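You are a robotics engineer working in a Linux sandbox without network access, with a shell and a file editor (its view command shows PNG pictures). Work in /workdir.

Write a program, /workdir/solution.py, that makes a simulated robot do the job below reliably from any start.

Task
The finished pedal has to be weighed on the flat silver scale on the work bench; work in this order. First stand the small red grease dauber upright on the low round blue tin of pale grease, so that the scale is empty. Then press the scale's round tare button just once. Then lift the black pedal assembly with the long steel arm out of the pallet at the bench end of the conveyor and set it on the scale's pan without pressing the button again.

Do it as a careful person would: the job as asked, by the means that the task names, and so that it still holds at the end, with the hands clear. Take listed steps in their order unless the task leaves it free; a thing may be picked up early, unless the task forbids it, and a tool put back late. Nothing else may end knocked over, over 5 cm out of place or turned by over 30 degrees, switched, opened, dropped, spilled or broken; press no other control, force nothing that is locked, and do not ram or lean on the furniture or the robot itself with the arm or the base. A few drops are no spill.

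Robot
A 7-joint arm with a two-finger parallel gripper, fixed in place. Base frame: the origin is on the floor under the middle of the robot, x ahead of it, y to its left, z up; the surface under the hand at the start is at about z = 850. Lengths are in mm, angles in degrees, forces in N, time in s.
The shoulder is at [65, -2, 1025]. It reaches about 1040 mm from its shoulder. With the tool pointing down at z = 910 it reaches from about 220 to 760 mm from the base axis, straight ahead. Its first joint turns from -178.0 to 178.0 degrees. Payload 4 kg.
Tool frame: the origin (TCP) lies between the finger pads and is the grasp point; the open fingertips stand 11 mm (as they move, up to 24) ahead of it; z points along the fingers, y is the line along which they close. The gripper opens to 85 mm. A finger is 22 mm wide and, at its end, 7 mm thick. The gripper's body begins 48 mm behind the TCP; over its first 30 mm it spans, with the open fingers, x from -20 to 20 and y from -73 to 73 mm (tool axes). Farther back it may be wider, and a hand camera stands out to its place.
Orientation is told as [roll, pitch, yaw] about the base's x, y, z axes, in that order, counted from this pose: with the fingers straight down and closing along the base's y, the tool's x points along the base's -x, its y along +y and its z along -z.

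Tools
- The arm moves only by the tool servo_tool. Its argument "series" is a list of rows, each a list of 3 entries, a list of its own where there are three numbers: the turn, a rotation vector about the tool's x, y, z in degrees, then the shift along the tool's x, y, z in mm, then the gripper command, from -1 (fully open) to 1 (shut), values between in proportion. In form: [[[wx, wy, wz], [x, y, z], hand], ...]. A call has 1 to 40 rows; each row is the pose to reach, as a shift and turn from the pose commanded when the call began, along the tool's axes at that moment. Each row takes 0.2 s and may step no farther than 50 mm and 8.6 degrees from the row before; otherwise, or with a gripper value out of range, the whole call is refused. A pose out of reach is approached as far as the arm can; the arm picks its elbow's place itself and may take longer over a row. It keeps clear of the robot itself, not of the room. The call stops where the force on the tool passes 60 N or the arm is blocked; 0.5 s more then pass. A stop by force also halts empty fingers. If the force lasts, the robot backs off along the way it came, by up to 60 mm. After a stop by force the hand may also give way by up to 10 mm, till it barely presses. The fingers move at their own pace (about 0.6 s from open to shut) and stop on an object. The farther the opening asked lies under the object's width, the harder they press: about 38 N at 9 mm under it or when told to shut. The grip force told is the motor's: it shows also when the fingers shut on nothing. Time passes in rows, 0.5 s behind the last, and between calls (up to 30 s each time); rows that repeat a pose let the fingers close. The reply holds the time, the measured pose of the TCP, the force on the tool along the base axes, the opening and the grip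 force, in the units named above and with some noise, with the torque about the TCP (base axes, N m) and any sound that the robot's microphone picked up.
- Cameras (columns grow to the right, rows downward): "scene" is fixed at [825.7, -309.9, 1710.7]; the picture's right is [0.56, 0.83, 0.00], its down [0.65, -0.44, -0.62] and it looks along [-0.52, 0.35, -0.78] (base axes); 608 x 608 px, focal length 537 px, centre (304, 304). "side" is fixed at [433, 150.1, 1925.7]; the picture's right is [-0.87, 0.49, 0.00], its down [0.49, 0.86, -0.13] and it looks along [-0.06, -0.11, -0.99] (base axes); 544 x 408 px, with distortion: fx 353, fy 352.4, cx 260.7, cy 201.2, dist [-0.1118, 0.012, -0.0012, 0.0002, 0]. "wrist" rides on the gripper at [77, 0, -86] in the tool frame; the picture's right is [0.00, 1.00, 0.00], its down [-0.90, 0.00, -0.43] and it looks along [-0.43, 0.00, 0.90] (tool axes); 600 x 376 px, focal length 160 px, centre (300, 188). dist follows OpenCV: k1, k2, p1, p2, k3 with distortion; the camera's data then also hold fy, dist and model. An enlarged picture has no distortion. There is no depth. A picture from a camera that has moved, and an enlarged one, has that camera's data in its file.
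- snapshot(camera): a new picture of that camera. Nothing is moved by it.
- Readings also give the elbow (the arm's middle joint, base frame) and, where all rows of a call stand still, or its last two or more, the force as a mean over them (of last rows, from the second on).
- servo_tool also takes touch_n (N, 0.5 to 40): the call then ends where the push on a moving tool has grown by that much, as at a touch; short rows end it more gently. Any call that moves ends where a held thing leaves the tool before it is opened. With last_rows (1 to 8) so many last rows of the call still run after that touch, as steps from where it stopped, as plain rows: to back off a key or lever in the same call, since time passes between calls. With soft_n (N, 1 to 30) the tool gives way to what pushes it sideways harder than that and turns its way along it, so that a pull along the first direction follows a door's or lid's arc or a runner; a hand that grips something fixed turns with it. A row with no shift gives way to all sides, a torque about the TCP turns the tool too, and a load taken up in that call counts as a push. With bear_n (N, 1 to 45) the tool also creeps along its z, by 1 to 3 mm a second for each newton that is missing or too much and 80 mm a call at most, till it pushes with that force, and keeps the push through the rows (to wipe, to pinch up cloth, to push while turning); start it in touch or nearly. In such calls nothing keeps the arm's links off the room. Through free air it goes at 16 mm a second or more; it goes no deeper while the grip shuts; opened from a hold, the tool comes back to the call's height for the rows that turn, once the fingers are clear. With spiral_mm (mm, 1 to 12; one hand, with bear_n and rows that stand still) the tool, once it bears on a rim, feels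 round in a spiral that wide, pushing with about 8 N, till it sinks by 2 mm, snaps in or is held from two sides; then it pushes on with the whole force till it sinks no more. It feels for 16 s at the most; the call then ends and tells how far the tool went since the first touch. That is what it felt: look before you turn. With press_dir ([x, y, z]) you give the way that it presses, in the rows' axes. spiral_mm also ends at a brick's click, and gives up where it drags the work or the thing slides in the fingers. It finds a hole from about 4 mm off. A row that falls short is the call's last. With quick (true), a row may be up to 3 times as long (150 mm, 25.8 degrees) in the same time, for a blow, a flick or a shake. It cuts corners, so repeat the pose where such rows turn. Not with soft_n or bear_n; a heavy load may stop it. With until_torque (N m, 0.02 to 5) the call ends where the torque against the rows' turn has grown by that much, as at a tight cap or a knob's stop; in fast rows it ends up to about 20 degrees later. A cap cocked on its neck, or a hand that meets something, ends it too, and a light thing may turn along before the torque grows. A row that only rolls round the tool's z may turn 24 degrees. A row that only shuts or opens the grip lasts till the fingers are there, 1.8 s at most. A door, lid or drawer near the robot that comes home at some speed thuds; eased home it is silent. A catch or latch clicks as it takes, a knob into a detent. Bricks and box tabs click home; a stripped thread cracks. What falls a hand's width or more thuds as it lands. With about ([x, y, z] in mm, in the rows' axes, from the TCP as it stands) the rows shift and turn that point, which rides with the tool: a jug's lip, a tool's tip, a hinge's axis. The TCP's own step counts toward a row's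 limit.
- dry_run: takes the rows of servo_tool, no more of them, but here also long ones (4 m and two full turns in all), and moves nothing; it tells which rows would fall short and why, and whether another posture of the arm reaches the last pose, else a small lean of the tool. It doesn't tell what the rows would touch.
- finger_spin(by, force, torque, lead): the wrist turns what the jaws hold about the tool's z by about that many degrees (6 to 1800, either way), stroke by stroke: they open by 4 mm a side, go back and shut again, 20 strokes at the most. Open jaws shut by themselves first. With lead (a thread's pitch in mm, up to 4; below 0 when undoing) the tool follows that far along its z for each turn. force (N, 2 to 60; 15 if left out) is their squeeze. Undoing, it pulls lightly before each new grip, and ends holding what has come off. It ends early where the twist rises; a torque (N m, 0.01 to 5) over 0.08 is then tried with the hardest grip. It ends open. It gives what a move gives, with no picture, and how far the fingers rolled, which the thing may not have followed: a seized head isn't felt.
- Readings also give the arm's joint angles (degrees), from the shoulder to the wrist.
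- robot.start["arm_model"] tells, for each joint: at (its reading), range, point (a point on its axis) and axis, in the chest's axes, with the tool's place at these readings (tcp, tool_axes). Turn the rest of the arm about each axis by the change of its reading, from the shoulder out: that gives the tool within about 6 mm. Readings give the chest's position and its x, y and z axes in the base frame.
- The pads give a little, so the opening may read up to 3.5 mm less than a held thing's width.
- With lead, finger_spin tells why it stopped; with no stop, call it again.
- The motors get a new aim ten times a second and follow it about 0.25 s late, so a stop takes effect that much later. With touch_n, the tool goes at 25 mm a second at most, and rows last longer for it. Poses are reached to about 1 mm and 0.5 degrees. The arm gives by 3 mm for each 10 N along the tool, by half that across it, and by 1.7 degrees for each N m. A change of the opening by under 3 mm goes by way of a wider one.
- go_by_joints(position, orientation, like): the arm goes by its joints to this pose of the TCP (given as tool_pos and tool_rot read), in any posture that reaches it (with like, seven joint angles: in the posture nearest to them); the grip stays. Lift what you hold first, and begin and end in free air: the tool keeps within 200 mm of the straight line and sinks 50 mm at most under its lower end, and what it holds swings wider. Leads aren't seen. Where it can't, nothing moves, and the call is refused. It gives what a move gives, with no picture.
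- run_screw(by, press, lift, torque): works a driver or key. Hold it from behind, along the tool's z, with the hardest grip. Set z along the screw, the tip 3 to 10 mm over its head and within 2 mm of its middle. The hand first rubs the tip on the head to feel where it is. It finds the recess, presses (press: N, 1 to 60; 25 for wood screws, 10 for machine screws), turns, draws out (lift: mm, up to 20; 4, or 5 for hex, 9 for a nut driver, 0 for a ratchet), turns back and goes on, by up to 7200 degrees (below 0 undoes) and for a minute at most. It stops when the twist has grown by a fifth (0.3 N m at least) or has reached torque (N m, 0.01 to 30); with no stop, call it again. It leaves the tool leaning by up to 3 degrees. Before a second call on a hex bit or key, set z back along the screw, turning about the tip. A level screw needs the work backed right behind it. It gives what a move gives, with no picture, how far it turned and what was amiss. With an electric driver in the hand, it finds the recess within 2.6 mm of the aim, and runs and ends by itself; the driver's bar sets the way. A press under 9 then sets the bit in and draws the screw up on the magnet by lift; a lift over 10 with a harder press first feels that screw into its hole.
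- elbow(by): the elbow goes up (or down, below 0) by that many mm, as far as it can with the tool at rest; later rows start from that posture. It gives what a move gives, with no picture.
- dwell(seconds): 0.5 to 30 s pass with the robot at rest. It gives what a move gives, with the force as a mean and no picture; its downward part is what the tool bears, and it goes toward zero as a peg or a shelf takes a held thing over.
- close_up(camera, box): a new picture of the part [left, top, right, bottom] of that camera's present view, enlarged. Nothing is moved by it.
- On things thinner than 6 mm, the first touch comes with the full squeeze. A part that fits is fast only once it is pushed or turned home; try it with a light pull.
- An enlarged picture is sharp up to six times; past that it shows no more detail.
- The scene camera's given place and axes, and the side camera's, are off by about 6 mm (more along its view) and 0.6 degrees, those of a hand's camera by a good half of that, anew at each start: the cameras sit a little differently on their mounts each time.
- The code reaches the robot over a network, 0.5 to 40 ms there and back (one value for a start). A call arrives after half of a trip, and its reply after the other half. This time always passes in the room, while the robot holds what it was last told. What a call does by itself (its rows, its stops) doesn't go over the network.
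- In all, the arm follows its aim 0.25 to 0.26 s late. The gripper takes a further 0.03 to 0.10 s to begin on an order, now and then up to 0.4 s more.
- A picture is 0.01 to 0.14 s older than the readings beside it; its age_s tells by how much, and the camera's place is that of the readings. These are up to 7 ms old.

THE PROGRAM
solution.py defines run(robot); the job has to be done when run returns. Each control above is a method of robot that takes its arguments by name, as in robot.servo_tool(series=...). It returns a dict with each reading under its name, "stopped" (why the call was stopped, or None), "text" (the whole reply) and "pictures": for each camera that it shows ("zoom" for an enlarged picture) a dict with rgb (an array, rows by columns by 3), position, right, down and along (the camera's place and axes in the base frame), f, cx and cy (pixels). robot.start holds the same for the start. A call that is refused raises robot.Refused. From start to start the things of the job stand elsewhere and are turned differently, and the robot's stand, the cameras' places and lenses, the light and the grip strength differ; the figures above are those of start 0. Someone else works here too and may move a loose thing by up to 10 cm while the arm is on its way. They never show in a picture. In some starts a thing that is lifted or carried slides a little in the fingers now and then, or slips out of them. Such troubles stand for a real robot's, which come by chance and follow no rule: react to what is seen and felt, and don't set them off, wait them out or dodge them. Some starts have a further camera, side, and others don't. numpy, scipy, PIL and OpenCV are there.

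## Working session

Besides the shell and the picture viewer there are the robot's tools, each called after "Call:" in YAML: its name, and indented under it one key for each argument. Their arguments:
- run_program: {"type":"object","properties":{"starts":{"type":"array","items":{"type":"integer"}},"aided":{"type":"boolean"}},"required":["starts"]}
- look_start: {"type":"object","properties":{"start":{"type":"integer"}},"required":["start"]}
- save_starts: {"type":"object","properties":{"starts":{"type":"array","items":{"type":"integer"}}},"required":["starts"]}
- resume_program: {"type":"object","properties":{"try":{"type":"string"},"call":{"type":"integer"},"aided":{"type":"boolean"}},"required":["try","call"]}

Start 0 reads:
t: 0.0
tool_pos: [169.8, 335.4, 1128.3]
tool_rot: [0.0, 0.0, 0.0]
force: [0.2, 0.8, 0.1]
wrist_torque: [0.01, 0.02, 0.03]
grip_width: 85.2
finger_force: 0.0
joint angles: [71.4, 5.3, -0.3, 85.8, 0.0, 88.9, 108.3]
elbow: [77.8, 35.9, 1445.0]
chest position: [0.0, 0.0, 1024.8]
chest axes: [[1.0, -0.0004, 0.0], [0.0004, 1.0, 0.0], [0.0, 0.0, 1.0]]
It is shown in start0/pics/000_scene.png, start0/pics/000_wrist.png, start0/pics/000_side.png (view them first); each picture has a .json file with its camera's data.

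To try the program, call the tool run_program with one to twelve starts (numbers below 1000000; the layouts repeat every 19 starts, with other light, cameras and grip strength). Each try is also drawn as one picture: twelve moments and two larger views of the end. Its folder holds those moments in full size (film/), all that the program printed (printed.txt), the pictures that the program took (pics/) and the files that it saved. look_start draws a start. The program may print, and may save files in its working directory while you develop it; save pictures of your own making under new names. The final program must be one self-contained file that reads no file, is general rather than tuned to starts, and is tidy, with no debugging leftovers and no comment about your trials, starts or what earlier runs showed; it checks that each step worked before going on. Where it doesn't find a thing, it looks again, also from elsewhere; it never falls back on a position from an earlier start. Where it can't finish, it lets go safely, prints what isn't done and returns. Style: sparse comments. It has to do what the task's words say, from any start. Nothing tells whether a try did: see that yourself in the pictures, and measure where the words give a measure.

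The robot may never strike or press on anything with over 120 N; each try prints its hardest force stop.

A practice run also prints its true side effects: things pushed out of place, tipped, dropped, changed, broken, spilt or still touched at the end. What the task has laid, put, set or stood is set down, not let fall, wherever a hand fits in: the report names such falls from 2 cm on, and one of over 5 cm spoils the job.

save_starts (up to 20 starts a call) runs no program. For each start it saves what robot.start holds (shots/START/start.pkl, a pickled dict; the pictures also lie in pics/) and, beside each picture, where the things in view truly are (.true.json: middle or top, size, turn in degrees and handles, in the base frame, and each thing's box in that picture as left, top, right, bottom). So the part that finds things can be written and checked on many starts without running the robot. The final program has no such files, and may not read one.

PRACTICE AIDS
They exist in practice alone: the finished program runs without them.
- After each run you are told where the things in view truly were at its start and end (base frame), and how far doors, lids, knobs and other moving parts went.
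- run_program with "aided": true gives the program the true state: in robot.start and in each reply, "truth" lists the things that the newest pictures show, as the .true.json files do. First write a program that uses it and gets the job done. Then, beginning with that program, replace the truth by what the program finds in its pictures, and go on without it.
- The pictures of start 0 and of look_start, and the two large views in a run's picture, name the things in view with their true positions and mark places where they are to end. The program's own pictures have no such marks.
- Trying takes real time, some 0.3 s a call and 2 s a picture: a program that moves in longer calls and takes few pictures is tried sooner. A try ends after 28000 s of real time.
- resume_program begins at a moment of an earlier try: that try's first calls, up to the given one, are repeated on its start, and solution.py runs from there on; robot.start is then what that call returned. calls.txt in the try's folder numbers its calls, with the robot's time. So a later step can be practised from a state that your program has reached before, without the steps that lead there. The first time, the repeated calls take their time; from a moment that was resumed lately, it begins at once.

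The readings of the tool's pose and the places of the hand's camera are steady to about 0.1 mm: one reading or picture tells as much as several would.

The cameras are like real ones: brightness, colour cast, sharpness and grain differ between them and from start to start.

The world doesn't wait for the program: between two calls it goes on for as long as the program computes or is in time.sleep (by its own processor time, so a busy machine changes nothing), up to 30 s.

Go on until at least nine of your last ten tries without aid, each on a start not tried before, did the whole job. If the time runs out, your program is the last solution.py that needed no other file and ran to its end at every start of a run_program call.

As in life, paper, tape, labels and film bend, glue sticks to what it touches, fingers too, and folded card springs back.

```bash
cd /workdir; ls -laR . | head -50; cat start0/pics/*.json; nproc; free -g; python3 -V; pip list 2>/dev/null
```

```text
.:
total 16
drwxr-xr-x  4 agent agent 4096 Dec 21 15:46 .
drwxr-xr-x 22 root  root  4096 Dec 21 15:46 ..
drwxr-xr-x  2 agent agent 4096 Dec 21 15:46 pics
drwxr-xr-x  3 agent agent 4096 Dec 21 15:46 start0

./pics:
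total 8
drwxr-xr-x 2 agent agent 4096 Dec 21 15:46 .
drwxr-xr-x 4 agent agent 4096 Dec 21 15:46 ..

./start0:
total 12
drwxr-xr-x 3 agent agent 4096 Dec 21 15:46 .
drwxr-xr-x 4 agent agent 4096 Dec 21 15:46 ..
drwxr-xr-x 2 agent agent 4096 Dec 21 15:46 pics

./start0/pics:
total 1264
drwxr-xr-x 2 agent agent   4096 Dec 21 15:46 .
drwxr-xr-x 3 agent agent   4096 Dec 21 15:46 ..
-rw-r--r-- 1 agent agent    194 Jan  1  1970 000_scene.json
-rw-r--r-- 1 agent agent 591331 Jan  1  1970 000_scene.png
-rw-r--r-- 1 agent agent    273 Jan  1  1970 000_side.json
-rw-r--r-- 1 agent agent 347483 Jan  1  1970 000_side.png
-rw-r--r-- 1 agent agent    193 Jan  1  1970 000_wrist.json
-rw-r--r-- 1 agent agent 330268 Jan  1  1970 000_wrist.png
{"position": [825.7, -309.9, 1710.7], "right": [0.5593, 0.8289, 0.0], "down": [0.648, -0.4372, -0.6236], "along": [-0.517, 0.3488, -0.7817], "f": 537.0, "cx": 304.0, "cy": 304.0, "age_s": 0.104}{"position": [433.0, 150.1, 1925.7], "right": [-0.8711, 0.4912, 0.0], "down": [0.487, 0.8637, -0.1296], "along": [-0.0637, -0.1129, -0.9916], "f": 353.0, "cx": 260.7, "cy": 201.2, "fy": 352.4, "dist": [-0.1118, 0.012, -0.0012, 0.0002, 0], "model": "radial", "age_s": 0.085}{"position": [92.8, 336.1, 1214.1], "right": [0.0001, 1.0, -0.0013], "down": [0.9024, 0.0005, 0.4309], "along": [0.4309, -0.0011, -0.9024], "f": 160.4, "cx": 300.0, "cy": 188.0, "age_s": 0.037}2
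               total        used        free      shared  buff/cache   available
Mem:               3           0           3           0           0           3
Swap:              0           0           0
Python 3.13.15
```

View /workdir/start0/pics/000_scene.png

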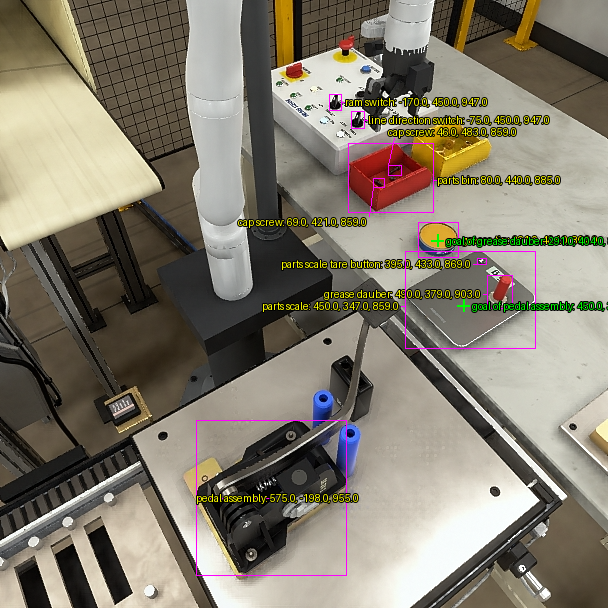

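View /workdir/start0/pics/000_wrist.png

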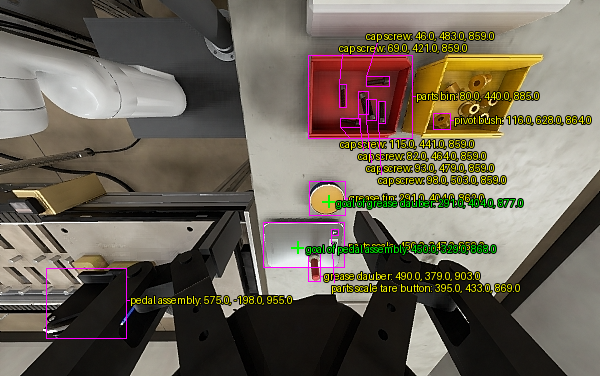

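View /workdir/start0/pics/000_side.png

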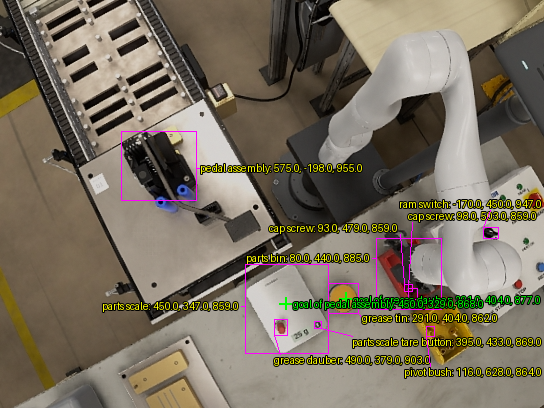

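Call:
save_starts:
  starts: [0,1,2,3,4,5,6,7,8,9,10,11,12,13,14,15,16,17,18,19]

```text
shots/0: start.pkl, pics/000_scene.true.json, pics/000_wrist.true.json, pics/000_side.true.json
shots/1: start.pkl, pics/000_scene.true.json, pics/000_wrist.true.json, pics/000_side.true.json
shots/2: start.pkl, pics/000_scene.true.json, pics/000_wrist.true.json, pics/000_side.true.json
shots/3: start.pkl, pics/000_scene.true.json, pics/000_wrist.true.json, pics/000_side.true.json
shots/4: start.pkl, pics/000_scene.true.json, pics/000_wrist.true.json, pics/000_side.true.json
shots/5: start.pkl, pics/000_scene.true.json, pics/000_wrist.true.json, pics/000_side.true.json
shots/6: start.pkl, pics/000_scene.true.json, pics/000_wrist.true.json, pics/000_side.true.json
shots/7: start.pkl, pics/000_scene.true.json, pics/000_wrist.true.json, pics/000_side.true.json
shots/8: start.pkl, pics/000_scene.true.json, pics/000_wrist.true.json, pics/000_side.true.json
shots/9: start.pkl, pics/000_scene.true.json, pics/000_wrist.true.json, pics/000_side.true.json
shots/10: start.pkl, pics/000_scene.true.json, pics/000_wrist.true.json, pics/000_side.true.json
shots/11: start.pkl, pics/000_scene.true.json, pics/000_wrist.true.json, pics/000_side.true.json
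shots/12: start.pkl, pics/000_scene.true.json, pics/000_wrist.true.json, pics/000_side.true.json
shots/13: start.pkl, pics/000_scene.true.json, pics/000_wrist.true.json, pics/000_side.true.json
shots/14: start.pkl, pics/000_scene.true.json, pics/000_wrist.true.json, pics/000_side.true.json
shots/15: start.pkl, pics/000_scene.true.json, pics/000_wrist.true.json, pics/000_side.true.json
shots/16: start.pkl, pics/000_scene.true.json, pics/000_wrist.true.json, pics/000_side.true.json
shots/17: start.pkl, pics/000_scene.true.json, pics/000_wrist.true.json, pics/000_side.true.json
shots/18: start.pkl, pics/000_scene.true.json, pics/000_wrist.true.json, pics/000_side.true.json
shots/19: start.pkl, pics/000_scene.true.json, pics/000_wrist.true.json, pics/000_side.true.json
```

```bash
cd /workdir; ls shots/0 shots/0/pics; cat shots/0/pics/000_scene.true.json; echo; cat shots/0/pics/000_side.true.json; python3 -c "
import pickle
d=pickle.load(open('shots/0/start.pkl','rb'))
for k,v in d.items():
    if k=='pictures':
        for c,p in v.items(): print(c,{a:(b if a!='rgb' else b.shape) for a,b in p.items()})
    else: print(k,v)
import cv2,scipy,numpy;print(cv2.__version__,scipy.__version__,numpy.__version__)
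"
```

```text
shots/0:
pics
start.pkl

shots/0/pics:
000_scene.json
000_scene.png
000_scene.true.json
000_side.json
000_side.png
000_side.true.json
000_wrist.json
000_wrist.png
000_wrist.true.json
{"time_s": 0.0, "things": [{"name": "grease dauber", "centre": [490.0, 379.0, 903.0], "size": [36.0, 36.0, 70.0], "yaw": -51.0, "tilt": 0, "foot_top_z": [868.0, 938.0], "box": [487, 275, 512, 308]}, {"name": "grease tin", "centre": [291.0, 404.0, 862.0], "size": [84.0, 84.0, 24.0], "yaw": 108.0, "tilt": 0, "foot_top_z": [850.0, 874.0], "box": [418, 222, 458, 257]}, {"name": "parts scale tare button", "centre": [395.0, 433.0, 869.0], "handles": [[395.0, 433.0, 871.0]], "moves": "slides", "axis": [0.0, 0.0, -1.0], "now": -0.0, "shut_open": [0.0, 2.0], "box": [477, 258, 486, 264]}, {"name": "pedal assembly", "centre": [575.0, -198.0, 955.0], "size": [156.0, 200.0, 116.0], "yaw": 180.0, "tilt": 0, "foot_top_z": [897.0, 1013.0], "box": [196, 420, 346, 575]}, {"name": "parts scale pan", "top": [450.0, 329.0, 868.0], "size": [146.0, 140.0], "yaw": 180.0}, {"name": "parts bin", "centre": [80.0, 440.0, 885.0], "size": [110.0, 170.0, 70.0], "yaw": 180.0, "tilt": 0, "foot_top_z": [850.0, 920.0], "box": [348, 143, 433, 212]}, {"name": "cap screw", "centre": [115.0, 441.0, 859.0], "size": [13.0, 13.0, 38.0], "yaw": -12.0, "tilt": 94, "foot_top_z": [849.0, 869.0]}, {"name": "cap screw", "centre": [69.0, 421.0, 859.0], "size": [13.0, 13.0, 38.0], "yaw": 98.0, "tilt": 94, "foot_top_z": [849.0, 869.0], "box": [373, 178, 384, 187]}, {"name": "cap screw", "centre": [82.0, 464.0, 859.0], "size": [13.0, 13.0, 38.0], "yaw": 112.0, "tilt": 94, "foot_top_z": [849.0, 869.0]}, {"name": "cap screw", "centre": [93.0, 479.0, 859.0], "size": [13.0, 13.0, 38.0], "yaw": -70.0, "tilt": 94, "foot_top_z": [849.0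, 869.0]}, {"name": "cap screw", "centre": [98.0, 503.0, 859.0], "size": [13.0, 13.0, 38.0], "yaw": -82.0, "tilt": 94, "foot_top_z": [849.0, 869.0]}, {"name": "line direction switch", "centre": [-75.0, 450.0, 947.0], "handles": [[-75.0, 450.0, 955.0]], "moves": "turns", "axis": [0.0, 0.0, -1.0], "pivot": [-75.0, 450.0, 935.0], "now": -40.0, "shut_open": [-40.0, 40.0], "box": [351, 111, 364, 128]}, {"name": "cap screw", "centre": [46.0, 483.0, 859.0], "size": [13.0, 13.0, 38.0], "yaw": 4.0, "tilt": 94, "foot_top_z": [849.0, 869.0], "box": [388, 165, 401, 175]}, {"name": "parts scale", "centre": [450.0, 347.0, 859.0], "size": [170.0, 220.0, 18.0], "yaw": 180.0, "tilt": 0, "foot_top_z": [850.0, 868.0], "box": [405, 251, 535, 348]}, {"name": "pivot bush", "centre": [116.0, 628.0, 864.0], "size": [27.0, 27.0, 20.0], "yaw": 139.0, "tilt": 104, "foot_top_z": [844.0, 883.0]}, {"name": "ram switch", "centre": [-170.0, 450.0, 947.0], "handles": [[-170.0, 450.0, 955.0]], "moves": "turns", "axis": [0.0, 0.0, -1.0], "pivot": [-170.0, 450.0, 935.0], "now": -40.0, "shut_open": [-40.0, 40.0], "box": [329, 94, 341, 110]}]}
{"time_s": 0.0, "things": [{"name": "grease dauber", "centre": [490.0, 379.0, 903.0], "size": [36.0, 36.0, 70.0], "yaw": -51.0, "tilt": 0, "foot_top_z": [868.0, 938.0], "box": [274, 319, 287, 335]}, {"name": "grease tin", "centre": [291.0, 404.0, 862.0], "size": [84.0, 84.0, 24.0], "yaw": 108.0, "tilt": 0, "foot_top_z": [850.0, 874.0], "box": [328, 283, 358, 313]}, {"name": "parts scale tare button", "centre": [395.0, 433.0, 869.0], "handles": [[395.0, 433.0, 871.0]], "moves": "slides", "axis": [0.0, 0.0, -1.0], "now": -0.0, "shut_open": [0.0, 2.0], "box": [314, 321, 321, 328]}, {"name": "pedal assembly", "centre": [575.0, -198.0, 955.0], "size": [156.0, 200.0, 116.0],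 "yaw": 180.0, "tilt": 0, "foot_top_z": [897.0, 1013.0], "box": [121, 131, 196, 200]}, {"name": "parts scale pan", "top": [450.0, 329.0, 868.0], "size": [146.0, 140.0], "yaw": 180.0}, {"name": "parts bin", "centre": [80.0, 440.0, 885.0], "size": [110.0, 170.0, 70.0], "yaw": 180.0, "tilt": 0, "foot_top_z": [850.0, 920.0], "box": [376, 238, 441, 309]}, {"name": "cap screw", "centre": [115.0, 441.0, 859.0], "size": [13.0, 13.0, 38.0], "yaw": -12.0, "tilt": 94, "foot_top_z": [849.0, 869.0]}, {"name": "cap screw", "centre": [69.0, 421.0, 859.0], "size": [13.0, 13.0, 38.0], "yaw": 98.0, "tilt": 94, "foot_top_z": [849.0, 869.0]}, {"name": "cap screw", "centre": [82.0, 464.0, 859.0], "size": [13.0, 13.0, 38.0], "yaw": 112.0, "tilt": 94, "foot_top_z": [849.0, 869.0]}, {"name": "cap screw", "centre": [93.0, 479.0, 859.0], "size": [13.0, 13.0, 38.0], "yaw": -70.0, "tilt": 94, "foot_top_z": [849.0, 869.0], "box": [404, 284, 412, 291]}, {"name": "cap screw", "centre": [98.0, 503.0, 859.0], "size": [13.0, 13.0, 38.0], "yaw": -82.0, "tilt": 94, "foot_top_z": [849.0, 869.0], "box": [408, 288, 417, 299]}, {"name": "line direction switch", "centre": [-75.0, 450.0, 947.0], "handles": [[-75.0, 450.0, 955.0]], "moves": "turns", "axis": [0.0, 0.0, -1.0], "pivot": [-75.0, 450.0, 935.0], "now": -40.0, "shut_open": [-40.0, 40.0]}, {"name": "cap screw", "centre": [46.0, 483.0, 859.0], "size": [13.0, 13.0, 38.0], "yaw": 4.0, "tilt": 94, "foot_top_z": [849.0, 869.0]}, {"name": "parts scale", "centre": [450.0, 347.0, 859.0], "size": [170.0, 220.0, 18.0], "yaw": 180.0, "tilt": 0, "foot_top_z": [850.0, 868.0], "box": [245, 264, 328, 353]}, {"name": "pivot bush", "centre": [116.0, 628.0, 864.0], "size": [27.0, 27.0, 20.0], "yaw": 139.0, "tilt": 104, "foot_top_z": [844.0, 883.0], "box": [426, 326, 434,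 336]}, {"name": "ram switch", "centre": [-170.0, 450.0, 947.0], "handles": [[-170.0, 450.0, 955.0]], "moves": "turns", "axis": [0.0, 0.0, -1.0], "pivot": [-170.0, 450.0, 935.0], "now": -40.0, "shut_open": [-40.0, 40.0], "box": [483, 227, 498, 238]}]}stopped None
text t: 0.0
tool_pos: [169.8, 335.4, 1128.3]
tool_rot: [0.0, 0.0, 0.0]
force: [0.2, 0.8, 0.1]
wrist_torque: [0.01, 0.02, 0.03]
grip_width: 85.2
finger_force: 0.0
joint angles: [71.4, 5.3, -0.3, 85.8, 0.0, 88.9, 108.3]
elbow: [77.8, 35.9, 1445.0]
chest position: [0.0, 0.0, 1024.8]
chest axes: [[1.0, -0.0004, 0.0], [0.0004, 1.0, 0.0], [0.0, 0.0, 1.0]]
t 0.0
tool_pos [169.8, 335.4, 1128.3]
tool_rot [0.0, 0.0, 0.0]
force [0.2, 0.8, 0.1]
wrist_torque [0.01, 0.02, 0.03]
grip_width 85.2
finger_force 0.0
joint angles [71.4, 5.3, -0.3, 85.8, 0.0, 88.9, 108.3]
elbow [77.8, 35.9, 1445.0]
chest position [0.0, 0.0, 1024.8]
chest axes [[1.0, -0.0004, 0.0], [0.0004, 1.0, 0.0], [0.0, 0.0, 1.0]]
scene {'position': array([ 825.7, -309.9, 1710.7]), 'right': array([0.5593, 0.8289, 0.    ]), 'down': array([ 0.648 , -0.4372, -0.6236]), 'along': array([-0.517 ,  0.3488, -0.7817]), 'f': 537.0, 'cx': 304.0, 'cy': 304.0, 'age_s': 0.104, 'rgb': (608, 608, 3)}
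wrist {'position': array([  92.8,  336.1, 1214.1]), 'right': array([ 1.0e-04,  1.0e+00, -1.3e-03]), 'down': array([9.024e-01, 5.000e-04, 4.309e-01]), 'along': array([ 0.4309, -0.0011, -0.9024]), 'f': 160.4, 'cx': 300.0, 'cy': 188.0, 'age_s': 0.037, 'rgb': (376, 600, 3)}
side {'position': array([ 433. ,  150.1, 1925.7]), 'right': array([-0.8711,  0.4912,  0.    ]), 'down': array([ 0.487 ,  0.8637, -0.1296]), 'along': array([-0.0637, -0.1129, -0.9916]), 'f': 353.0, 'cx': 260.7, 'cy': 201.2, 'fy': 352.4, 'dist': array([-0.1118,  0.012 , -0.0012,  0.0002,  0.    ]), 'model': 'radial', 'age_s': 0.085, 'rgb': (408, 544, 3)}
arm_model {'at': [71.42, 5.32, -0.28, 85.79, 0.02, 88.9, 108.27], 'range': [[-175.0, 175.0], [-126.0, 126.0], [-175.0, 175.0], [2.0, 145.0], [-175.0, 175.0], [-117.0, 117.0], [-175.0, 175.0]], 'point': [[60.0, 0.0, -128.4], [65.1, -1.7, 0.0], [77.4, 14.7, 209.5], [77.5, 35.2, 419.0], [136.9, 235.1, 414.9], [170.0, 335.7, 412.9], [169.8, 335.7, 245.4]], 'axis': [[0.0, 0.0, 1.0], [-0.9479, 0.3185, 0.0], [-0.0295, -0.0879, -0.9957], [-0.9495, 0.3139, 0.0005], [-0.3139, -0.9493, 0.0194], [-0.9495, 0.3139, 0.0001], [0.0001, 0.0002, 1.0]], 'slides': [False, False, False, False, False, False, False], 'tcp': [169.8, 335.7, 103.4], 'tool_axes': [[-1.0, 0.0005, 0.0001], [0.0005, 1.0, -0.0002], [-0.0001, -0.0002, -1.0]]}
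4.12.0 1.16.1 2.3.5
```

```bash
cd /workdir; cat > summ.py <<'E'
import pickle,json,glob,sys,numpy as np
for s in sorted(int(p.split('/')[1]) for p in glob.glob('shots/*')):
    if len(sys.argv)>1 and s<int(sys.argv[1]): continue
    d=pickle.load(open(f'shots/{s}/start.pkl','rb'))
    T={}
    for f in glob.glob(f'shots/{s}/pics/*.true.json'):
        for t in json.load(open(f))['things']: T[t['name']]=t
    print(s,'tool',d['tool_pos'],d['tool_rot'],'sh',np.round(d['arm_model']['point'][1]),d['chest position'],list(d['pictures']), 'scene',d['pictures']['scene']['position'],d['pictures']['scene']['f'],d['pictures']['scene']['rgb'].shape, d['pictures']['wrist']['f'],d['pictures']['wrist']['rgb'].shape)
    for n in ['grease dauber','grease tin','parts scale','parts scale pan','parts scale tare button','pedal assembly']:
        t=T.get(n)
        if t: print('    ',n,t.get('centre',t.get('top')),t.get('size'),t.get('yaw'),t.get('foot_top_z'))
        else: print('    ',n,'MISSING')
    print('    ',sorted(set(T)-set(['grease dauber','grease tin','parts scale','parts scale pan','parts scale tare button','pedal assembly'])))
E
python3 summ.py
```

```text
0 tool [169.8, 335.4, 1128.3] [0.0, 0.0, 0.0] sh [65. -2.  0.] [0.0, 0.0, 1024.8] ['scene', 'wrist', 'side'] scene [ 825.7 -309.9 1710.7] 537.0 (608, 608, 3) 160.4 (376, 600, 3)
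     grease dauber [490.0, 379.0, 903.0] [36.0, 36.0, 70.0] -51.0 [868.0, 938.0]
     grease tin [291.0, 404.0, 862.0] [84.0, 84.0, 24.0] 108.0 [850.0, 874.0]
     parts scale [450.0, 347.0, 859.0] [170.0, 220.0, 18.0] 180.0 [850.0, 868.0]
     parts scale pan [450.0, 329.0, 868.0] [146.0, 140.0] 180.0 None
     parts scale tare button [395.0, 433.0, 869.0] None None None
     pedal assembly [575.0, -198.0, 955.0] [156.0, 200.0, 116.0] 180.0 [897.0, 1013.0]
     ['cap screw', 'line direction switch', 'parts bin', 'pivot bush', 'ram switch']
1 tool [362.0, 104.2, 1181.5] [0.0, -0.1, -0.1] sh [65.  3.  0.] [0.0, 0.0, 1024.8] ['scene', 'wrist', 'side'] scene [1042.7  525.  2007.4] 684.8 (608, 608, 3) 160.4 (376, 600, 3)
     grease dauber [439.0, 442.0, 903.0] [36.0, 36.0, 70.0] 171.0 [868.0, 938.0]
     grease tin [183.0, 316.0, 862.0] [84.0, 84.0, 24.0] 9.0 [850.0, 874.0]
     parts scale MISSING
     parts scale pan [400.0, 442.0, 868.0] [146.0, 140.0] 180.0 None
     parts scale tare button [345.0, 546.0, 869.0] None None None
     pedal assembly [525.0, -198.0, 955.0] [156.0, 200.0, 116.0] 180.0 [897.0, 1013.0]
     ['black block', 'fixture pallet', 'pedal arm']
2 tool [420.2, 186.4, 1183.4] [0.0, 0.0, -0.1] sh [61. -5.  0.] [0.0, 0.2, 1024.8] ['scene', 'wrist', 'side'] scene [ 765.4  560.1 1778.8] 495.2 (608, 608, 3) 160.4 (376, 600, 3)
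     grease dauber [430.0, 470.0, 903.0] [36.0, 36.0, 70.0] 155.0 [868.0, 938.0]
     grease tin [175.0, 419.0, 862.0] [84.0, 84.0, 24.0] 109.0 [850.0, 874.0]
     parts scale MISSING
     parts scale pan [400.0, 534.0, 868.0] [146.0, 140.0] 180.0 None
     parts scale tare button [345.0, 638.0, 869.0] None None None
     pedal assembly [525.0, -98.0, 955.0] [156.0, 200.0, 116.0] 180.0 [897.0, 1013.0]
     ['black block', 'fixture pallet', 'pedal arm']
3 tool [345.3, 149.2, 1192.0] [0.0, 0.0, 0.0] sh [62. -5.  0.] [-0.1, 0.1, 1024.7] ['scene', 'wrist', 'side'] scene [ 929.6  383.1 1757.2] 489.5 (608, 608, 3) 160.4 (376, 600, 3)
     grease dauber [411.0, 421.0, 903.0] [36.0, 36.0, 70.0] -84.0 [868.0, 938.0]
     grease tin [291.0, 532.0, 862.0] [84.0, 84.0, 24.0] 126.0 [850.0, 874.0]
     parts scale [450.0, 396.0, 859.0] [170.0, 220.0, 18.0] 180.0 [850.0, 868.0]
     parts scale pan [450.0, 378.0, 868.0] [146.0, 140.0] 180.0 None
     parts scale tare button [395.0, 482.0, 869.0] None None None
     pedal assembly [575.0, -148.0, 955.0] [156.0, 200.0, 116.0] 180.0 [897.0, 1013.0]
     ['black block', 'pedal arm']
4 tool [336.4, 168.4, 1212.1] [0.0, 0.0, -0.1] sh [63. -5.  0.] [-0.0, -0.0, 1024.7] ['scene', 'wrist', 'side'] scene [ 978.2  580.9 1515.1] 494.4 (608, 608, 3) 160.4 (376, 600, 3)
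     grease dauber [401.0, 510.0, 903.0] [36.0, 36.0, 70.0] -19.0 [868.0, 938.0]
     grease tin [199.0, 532.0, 862.0] [84.0, 84.0, 24.0] 86.0 [850.0, 874.0]
     parts scale MISSING
     parts scale pan [368.0, 462.0, 868.0] [146.0, 140.0] 180.0 None
     parts scale tare button [313.0, 566.0, 869.0] None None None
     pedal assembly [525.0, -98.0, 955.0] [156.0, 200.0, 116.0] 180.0 [897.0, 1013.0]
     ['black block', 'fixture pallet', 'pedal arm']
5 tool [401.5, 175.4, 1150.2] [0.0, 0.0, -0.1] sh [60. -5.  0.] [-0.0, -0.1, 1024.8] ['scene', 'wrist', 'side'] scene [ 814.2  507.8 1821.1] 506.8 (608, 608, 3) 160.4 (376, 600, 3)
     grease dauber [449.0, 460.0, 903.0] [36.0, 36.0, 70.0] 21.0 [868.0, 938.0]
     grease tin [321.0, 285.0, 862.0] [84.0, 84.0, 24.0] 141.0 [850.0, 874.0]
     parts scale MISSING
     parts scale pan [500.0, 489.0, 868.0] [146.0, 140.0] 180.0 None
     parts scale tare button [445.0, 593.0, 869.0] None None None
     pedal assembly [625.0, -198.0, 955.0] [156.0, 200.0, 116.0] 180.0 [897.0, 1013.0]
     ['black block', 'pedal arm']
6 tool [191.0, 324.1, 1140.0] [0.0, 0.0, -0.1] sh [65. -2.  0.] [0.0, -0.1, 1024.8] ['scene', 'wrist', 'side'] scene [-194.6  487.5 1681.7] 665.1 (608, 608, 3) 160.4 (376, 600, 3)
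     grease dauber [560.0, 490.0, 903.0] [36.0, 36.0, 70.0] -26.0 [868.0, 938.0]
     grease tin [321.0, 481.0, 862.0] [84.0, 84.0, 24.0] -88.0 [850.0, 874.0]
     parts scale MISSING
     parts scale pan [575.0, 412.0, 868.0] [146.0, 140.0] 180.0 None
     parts scale tare button [520.0, 516.0, 869.0] None None None
     pedal assembly [575.0, -148.0, 955.0] [156.0, 200.0, 116.0] 180.0 [897.0, 1013.0]
     ['cap screw', 'parts bin', 'ram switch']
7 tool [112.7, 358.9, 1175.5] [0.0, 0.0, -0.1] sh [65. -1.  0.] [0.0, 0.0, 1024.8] ['scene', 'wrist', 'side'] scene [ 677.3  811.2 1653.9] 531.7 (608, 608, 3) 160.4 (376, 600, 3)
     grease dauber [414.0, 588.0, 903.0] [36.0, 36.0, 70.0] 113.0 [868.0, 938.0]
     grease tin [201.0, 360.0, 862.0] [84.0, 84.0, 24.0] -91.0 [850.0, 874.0]
     parts scale MISSING
     parts scale pan [450.0, 522.0, 868.0] [146.0, 140.0] 180.0 None
     parts scale tare button [395.0, 626.0, 869.0] None None None
     pedal assembly [575.0, -148.0, 955.0] [156.0, 200.0, 116.0] 180.0 [897.0, 1013.0]
     ['cap screw', 'far belt button', 'line direction switch', 'line start button', 'parts bin', 'pivot bush']
8 tool [432.9, 154.7, 1096.9] [0.0, 0.0, 0.0] sh [59. -5.  0.] [-0.0, 0.2, 1024.8] ['scene', 'wrist', 'side'] scene [ 8.732e+02 -8.000e-01  1.753e+03] 476.8 (608, 608, 3) 160.4 (376, 600, 3)
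     grease dauber [408.0, 311.0, 903.0] [36.0, 36.0, 70.0] 150.0 [868.0, 938.0]
     grease tin [231.0, 446.0, 862.0] [84.0, 84.0, 24.0] -19.0 [850.0, 874.0]
     parts scale [450.0, 370.0, 859.0] [170.0, 220.0, 18.0] 180.0 [850.0, 868.0]
     parts scale pan [450.0, 352.0, 868.0] [146.0, 140.0] 180.0 None
     parts scale tare button [395.0, 456.0, 869.0] None None None
     pedal assembly [575.0, -148.0, 955.0] [156.0, 200.0, 116.0] 180.0 [897.0, 1013.0]
     ['black block', 'fixture pallet', 'pedal arm']
9 tool [365.8, 88.3, 1171.0] [0.0, -0.1, -0.1] sh [65.  3.  0.] [0.2, -0.1, 1024.8] ['scene', 'wrist', 'side'] scene [1144.1  425.9 1639.4] 456.6 (608, 608, 3) 160.4 (376, 600, 3)
     grease dauber [443.0, 435.0, 903.0] [36.0, 36.0, 70.0] 17.0 [868.0, 938.0]
     grease tin [235.0, 675.0, 862.0] [84.0, 84.0, 24.0] -144.0 [850.0, 874.0]
     parts scale MISSING
     parts scale pan [450.0, 473.0, 868.0] [146.0, 140.0] 180.0 None
     parts scale tare button [395.0, 577.0, 869.0] None None None
     pedal assembly [575.0, -148.0, 955.0] [156.0, 200.0, 116.0] 180.0 [897.0, 1013.0]
     ['black block', 'fixture pallet', 'pedal arm']
10 tool [195.3, 321.4, 1196.0] [0.0, 0.0, 0.0] sh [65. -1.  0.] [-0.0, 0.1, 1024.7] ['scene', 'wrist', 'side'] scene [1039.3  621.1 1523.6] 529.4 (608, 608, 3) 160.4 (376, 600, 3)
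     grease dauber [573.0, 475.0, 903.0] [36.0, 36.0, 70.0] -116.0 [868.0, 938.0]
     grease tin [223.0, 485.0, 862.0] [84.0, 84.0, 24.0] 101.0 [850.0, 874.0]
     parts scale MISSING
     parts scale pan [618.0, 412.0, 868.0] [146.0, 140.0] 180.0 None
     parts scale tare button [563.0, 516.0, 869.0] None None None
     pedal assembly [575.0, -148.0, 955.0] [156.0, 200.0, 116.0] 180.0 [897.0, 1013.0]
     ['cap screw', 'line direction switch', 'parts bin']
11 tool [426.2, 200.8, 1097.1] [0.0, 0.0, -0.1] sh [61. -5.  0.] [-0.0, 0.0, 1024.9] ['scene', 'wrist', 'side'] scene [1002.7 -113.  1688.6] 479.6 (608, 608, 3) 160.4 (376, 600, 3)
     grease dauber [540.0, 428.0, 903.0] [36.0, 36.0, 70.0] -152.0 [868.0, 938.0]
     grease tin [290.0, 371.0, 862.0] [84.0, 84.0, 24.0] -169.0 [850.0, 874.0]
     parts scale [554.0, 480.0, 859.0] [170.0, 220.0, 18.0] 180.0 [850.0, 868.0]
     parts scale pan [554.0, 462.0, 868.0] [146.0, 140.0] 180.0 None
     parts scale tare button [499.0, 566.0, 869.0] None None None
     pedal assembly [575.0, -98.0, 955.0] [156.0, 200.0, 116.0] 180.0 [897.0, 1013.0]
     ['black block', 'fixture pallet', 'pedal arm']
12 tool [459.5, 22.9, 1097.1] [0.0, -0.1, -0.1] sh [64.  3.  0.] [0.0, 0.2, 1024.9] ['scene', 'wrist', 'side'] scene [1143.3  400.9 1529.4] 484.2 (608, 608, 3) 160.4 (376, 600, 3)
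     grease dauber [627.0, 471.0, 903.0] [36.0, 36.0, 70.0] 44.0 [868.0, 938.0]
     grease tin [187.0, 327.0, 862.0] [84.0, 84.0, 24.0] -16.0 [850.0, 874.0]
     parts scale MISSING
     parts scale pan [607.0, 412.0, 868.0] [146.0, 140.0] 180.0 None
     parts scale tare button [552.0, 516.0, 869.0] None None None
     pedal assembly [625.0, -148.0, 955.0] [156.0, 200.0, 116.0] 180.0 [897.0, 1013.0]
     ['black block', 'fixture pallet', 'pedal arm']
13 tool [184.1, 327.9, 1178.0] [0.0, 0.0, 0.0] sh [65. -2.  0.] [-0.1, -0.0, 1024.9] ['scene', 'wrist', 'side'] scene [ 761.2  528.  1719.4] 528.3 (608, 608, 3) 160.4 (376, 600, 3)
     grease dauber [398.0, 438.0, 903.0] [36.0, 36.0, 70.0] -35.0 [868.0, 938.0]
     grease tin [225.0, 331.0, 862.0] [84.0, 84.0, 24.0] -172.0 [850.0, 874.0]
     parts scale [419.0, 430.0, 859.0] [170.0, 220.0, 18.0] 180.0 [850.0, 868.0]
     parts scale pan [419.0, 412.0, 868.0] [146.0, 140.0] 180.0 None
     parts scale tare button [364.0, 516.0, 869.0] None None None
     pedal assembly [575.0, -148.0, 955.0] [156.0, 200.0, 116.0] 180.0 [897.0, 1013.0]
     ['cap screw', 'line direction switch', 'parts bin']
14 tool [40.0, 374.1, 1118.3] [0.0, 0.0, 0.0] sh [65.  0.  0.] [-0.1, 0.2, 1024.7] ['scene', 'wrist', 'side'] scene [1105.9  258.9 1640.1] 410.9 (608, 608, 3) 160.4 (376, 600, 3)
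     grease dauber [354.0, 619.0, 903.0] [36.0, 36.0, 70.0] -42.0 [868.0, 938.0]
     grease tin [171.0, 470.0, 862.0] [84.0, 84.0, 24.0] 72.0 [850.0, 874.0]
     parts scale MISSING
     parts scale pan [400.0, 613.0, 868.0] [146.0, 140.0] 180.0 None
     parts scale tare button [345.0, 717.0, 869.0] None None None
     pedal assembly [525.0, -98.0, 955.0] [156.0, 200.0, 116.0] 180.0 [897.0, 1013.0]
     ['cap screw', 'far belt button', 'line direction switch', 'near belt button', 'parts bin', 'ram switch']
15 tool [288.1, 241.8, 1198.4] [0.0, 0.0, 0.0] sh [64. -4.  0.] [-0.0, -0.0, 1024.7] ['scene', 'wrist', 'side'] scene [1487.2  238.7 1907.4] 605.2 (608, 608, 3) 160.4 (376, 600, 3)
     grease dauber [496.0, 574.0, 903.0] [36.0, 36.0, 70.0] 34.0 [868.0, 938.0]
     grease tin [292.0, 715.0, 862.0] [84.0, 84.0, 24.0] 17.0 [850.0, 874.0]
     parts scale MISSING
     parts scale pan [500.0, 515.0, 868.0] [146.0, 140.0] 180.0 None
     parts scale tare button [445.0, 619.0, 869.0] None None None
     pedal assembly [625.0, -148.0, 955.0] [156.0, 200.0, 116.0] 180.0 [897.0, 1013.0]
     ['black block', 'cap screw', 'parts bin', 'pedal arm']
16 tool [370.2, 272.5, 1176.8] [0.0, 0.0, 0.0] sh [64. -4.  0.] [0.2, -0.2, 1024.7] ['scene', 'wrist', 'side'] scene [ 925.5  688.9 1606.8] 498.5 (608, 608, 3) 160.4 (376, 600, 3)
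     grease dauber [467.0, 493.0, 903.0] [36.0, 36.0, 70.0] -152.0 [868.0, 938.0]
     grease tin [288.0, 451.0, 862.0] [84.0, 84.0, 24.0] -148.0 [850.0, 874.0]
     parts scale [450.0, 533.0, 859.0] [170.0, 220.0, 18.0] 180.0 [850.0, 868.0]
     parts scale pan [450.0, 515.0, 868.0] [146.0, 140.0] 180.0 None
     parts scale tare button [395.0, 619.0, 869.0] None None None
     pedal assembly [575.0, -148.0, 955.0] [156.0, 200.0, 116.0] 180.0 [897.0, 1013.0]
     ['black block', 'pedal arm']
17 tool [272.9, 259.2, 1144.8] [0.0, 0.0, -0.1] sh [64. -4.  0.] [0.0, 0.1, 1024.7] ['scene', 'wrist', 'side'] scene [1042.7  162.2 1715.2] 496.9 (608, 608, 3) 160.4 (376, 600, 3)
     grease dauber [650.0, 289.0, 903.0] [36.0, 36.0, 70.0] 27.0 [868.0, 938.0]
     grease tin [232.0, 290.0, 862.0] [84.0, 84.0, 24.0] -8.0 [850.0, 874.0]
     parts scale MISSING
     parts scale pan [607.0, 362.0, 868.0] [146.0, 140.0] 180.0 None
     parts scale tare button [552.0, 466.0, 869.0] None None None
     pedal assembly [575.0, -198.0, 955.0] [156.0, 200.0, 116.0] 180.0 [897.0, 1013.0]
     ['black block', 'cap screw', 'line direction switch', 'parts bin', 'pedal arm']
18 tool [374.5, 37.9, 1131.5] [0.0, 0.0, -0.1] sh [65.  2.  0.] [0.0, -0.1, 1024.8] ['scene', 'wrist', 'side'] scene [ 942.1  226.5 1751.4] 469.7 (608, 608, 3) 160.4 (376, 600, 3)
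     grease dauber [506.0, 478.0, 903.0] [36.0, 36.0, 70.0] 94.0 [868.0, 938.0]
     grease tin [247.0, 515.0, 862.0] [84.0, 84.0, 24.0] -101.0 [850.0, 874.0]
     parts scale MISSING
     parts scale pan [506.0, 412.0, 868.0] [146.0, 140.0] 180.0 None
     parts scale tare button [451.0, 516.0, 869.0] None None None
     pedal assembly [575.0, -148.0, 955.0] [156.0, 200.0, 116.0] 180.0 [897.0, 1013.0]
     ['black block', 'fixture pallet', 'pedal arm']
19 tool [411.9, 204.5, 1097.1] [0.0, 0.0, 0.0] sh [60. -5.  0.] [0.0, -0.0, 1024.8] ['scene', 'wrist', 'side'] scene [ 643.6  519.3 1747.8] 557.0 (608, 608, 3) 160.4 (376, 600, 3)
     grease dauber [490.0, 379.0, 903.0] [36.0, 36.0, 70.0] -51.0 [868.0, 938.0]
     grease tin [291.0, 404.0, 862.0] [84.0, 84.0, 24.0] 108.0 [850.0, 874.0]
     parts scale [450.0, 347.0, 859.0] [170.0, 220.0, 18.0] 180.0 [850.0, 868.0]
     parts scale pan [450.0, 329.0, 868.0] [146.0, 140.0] 180.0 None
     parts scale tare button [395.0, 433.0, 869.0] None None None
     pedal assembly [575.0, -198.0, 955.0] [156.0, 200.0, 116.0] 180.0 [897.0, 1013.0]
     ['black block', 'fixture pallet', 'pedal arm']
```

```bash
cd /workdir; mkdir -p v; cat > mont.py <<'E'
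import sys,cv2,numpy as np
def mont(files,out,cols,scale=1.0,labels=None):
    ims=[cv2.imread(f) if isinstance(f,str) else f for f in files]
    ims=[i for i in ims if i is not None]
    ims=[cv2.resize(i,None,fx=scale,fy=scale,interpolation=cv2.INTER_AREA if scale<1 else cv2.INTER_CUBIC) for i in ims]
    h=max(i.shape[0] for i in ims);w=max(i.shape[1] for i in ims)
    rows=-(-len(ims)//cols)
    M=np.zeros((rows*h,cols*w,3),np.uint8)
    for k,i in enumerate(ims):
        i=i.copy()
        if labels: cv2.putText(i,str(labels[k]),(4,18),0,0.6,(0,255,255),2)
        M[k//cols*h:k//cols*h+i.shape[0],k%cols*w:k%cols*w+i.shape[1]]=i
    cv2.imwrite(out,M)
if __name__=='__main__':
    mont(sys.argv[4:],sys.argv[1],int(sys.argv[2]),float(sys.argv[3]))
E
python3 -c "
from mont import mont
mont([f'shots/{s}/pics/000_scene.png' for s in range(9)],'v/a.png',3,1,list(range(9)))
mont([f'shots/{s}/pics/000_scene.png' for s in range(9,20)],'v/b.png',4,0.8,list(range(9,20)))
"
```

```text
(no output)
```

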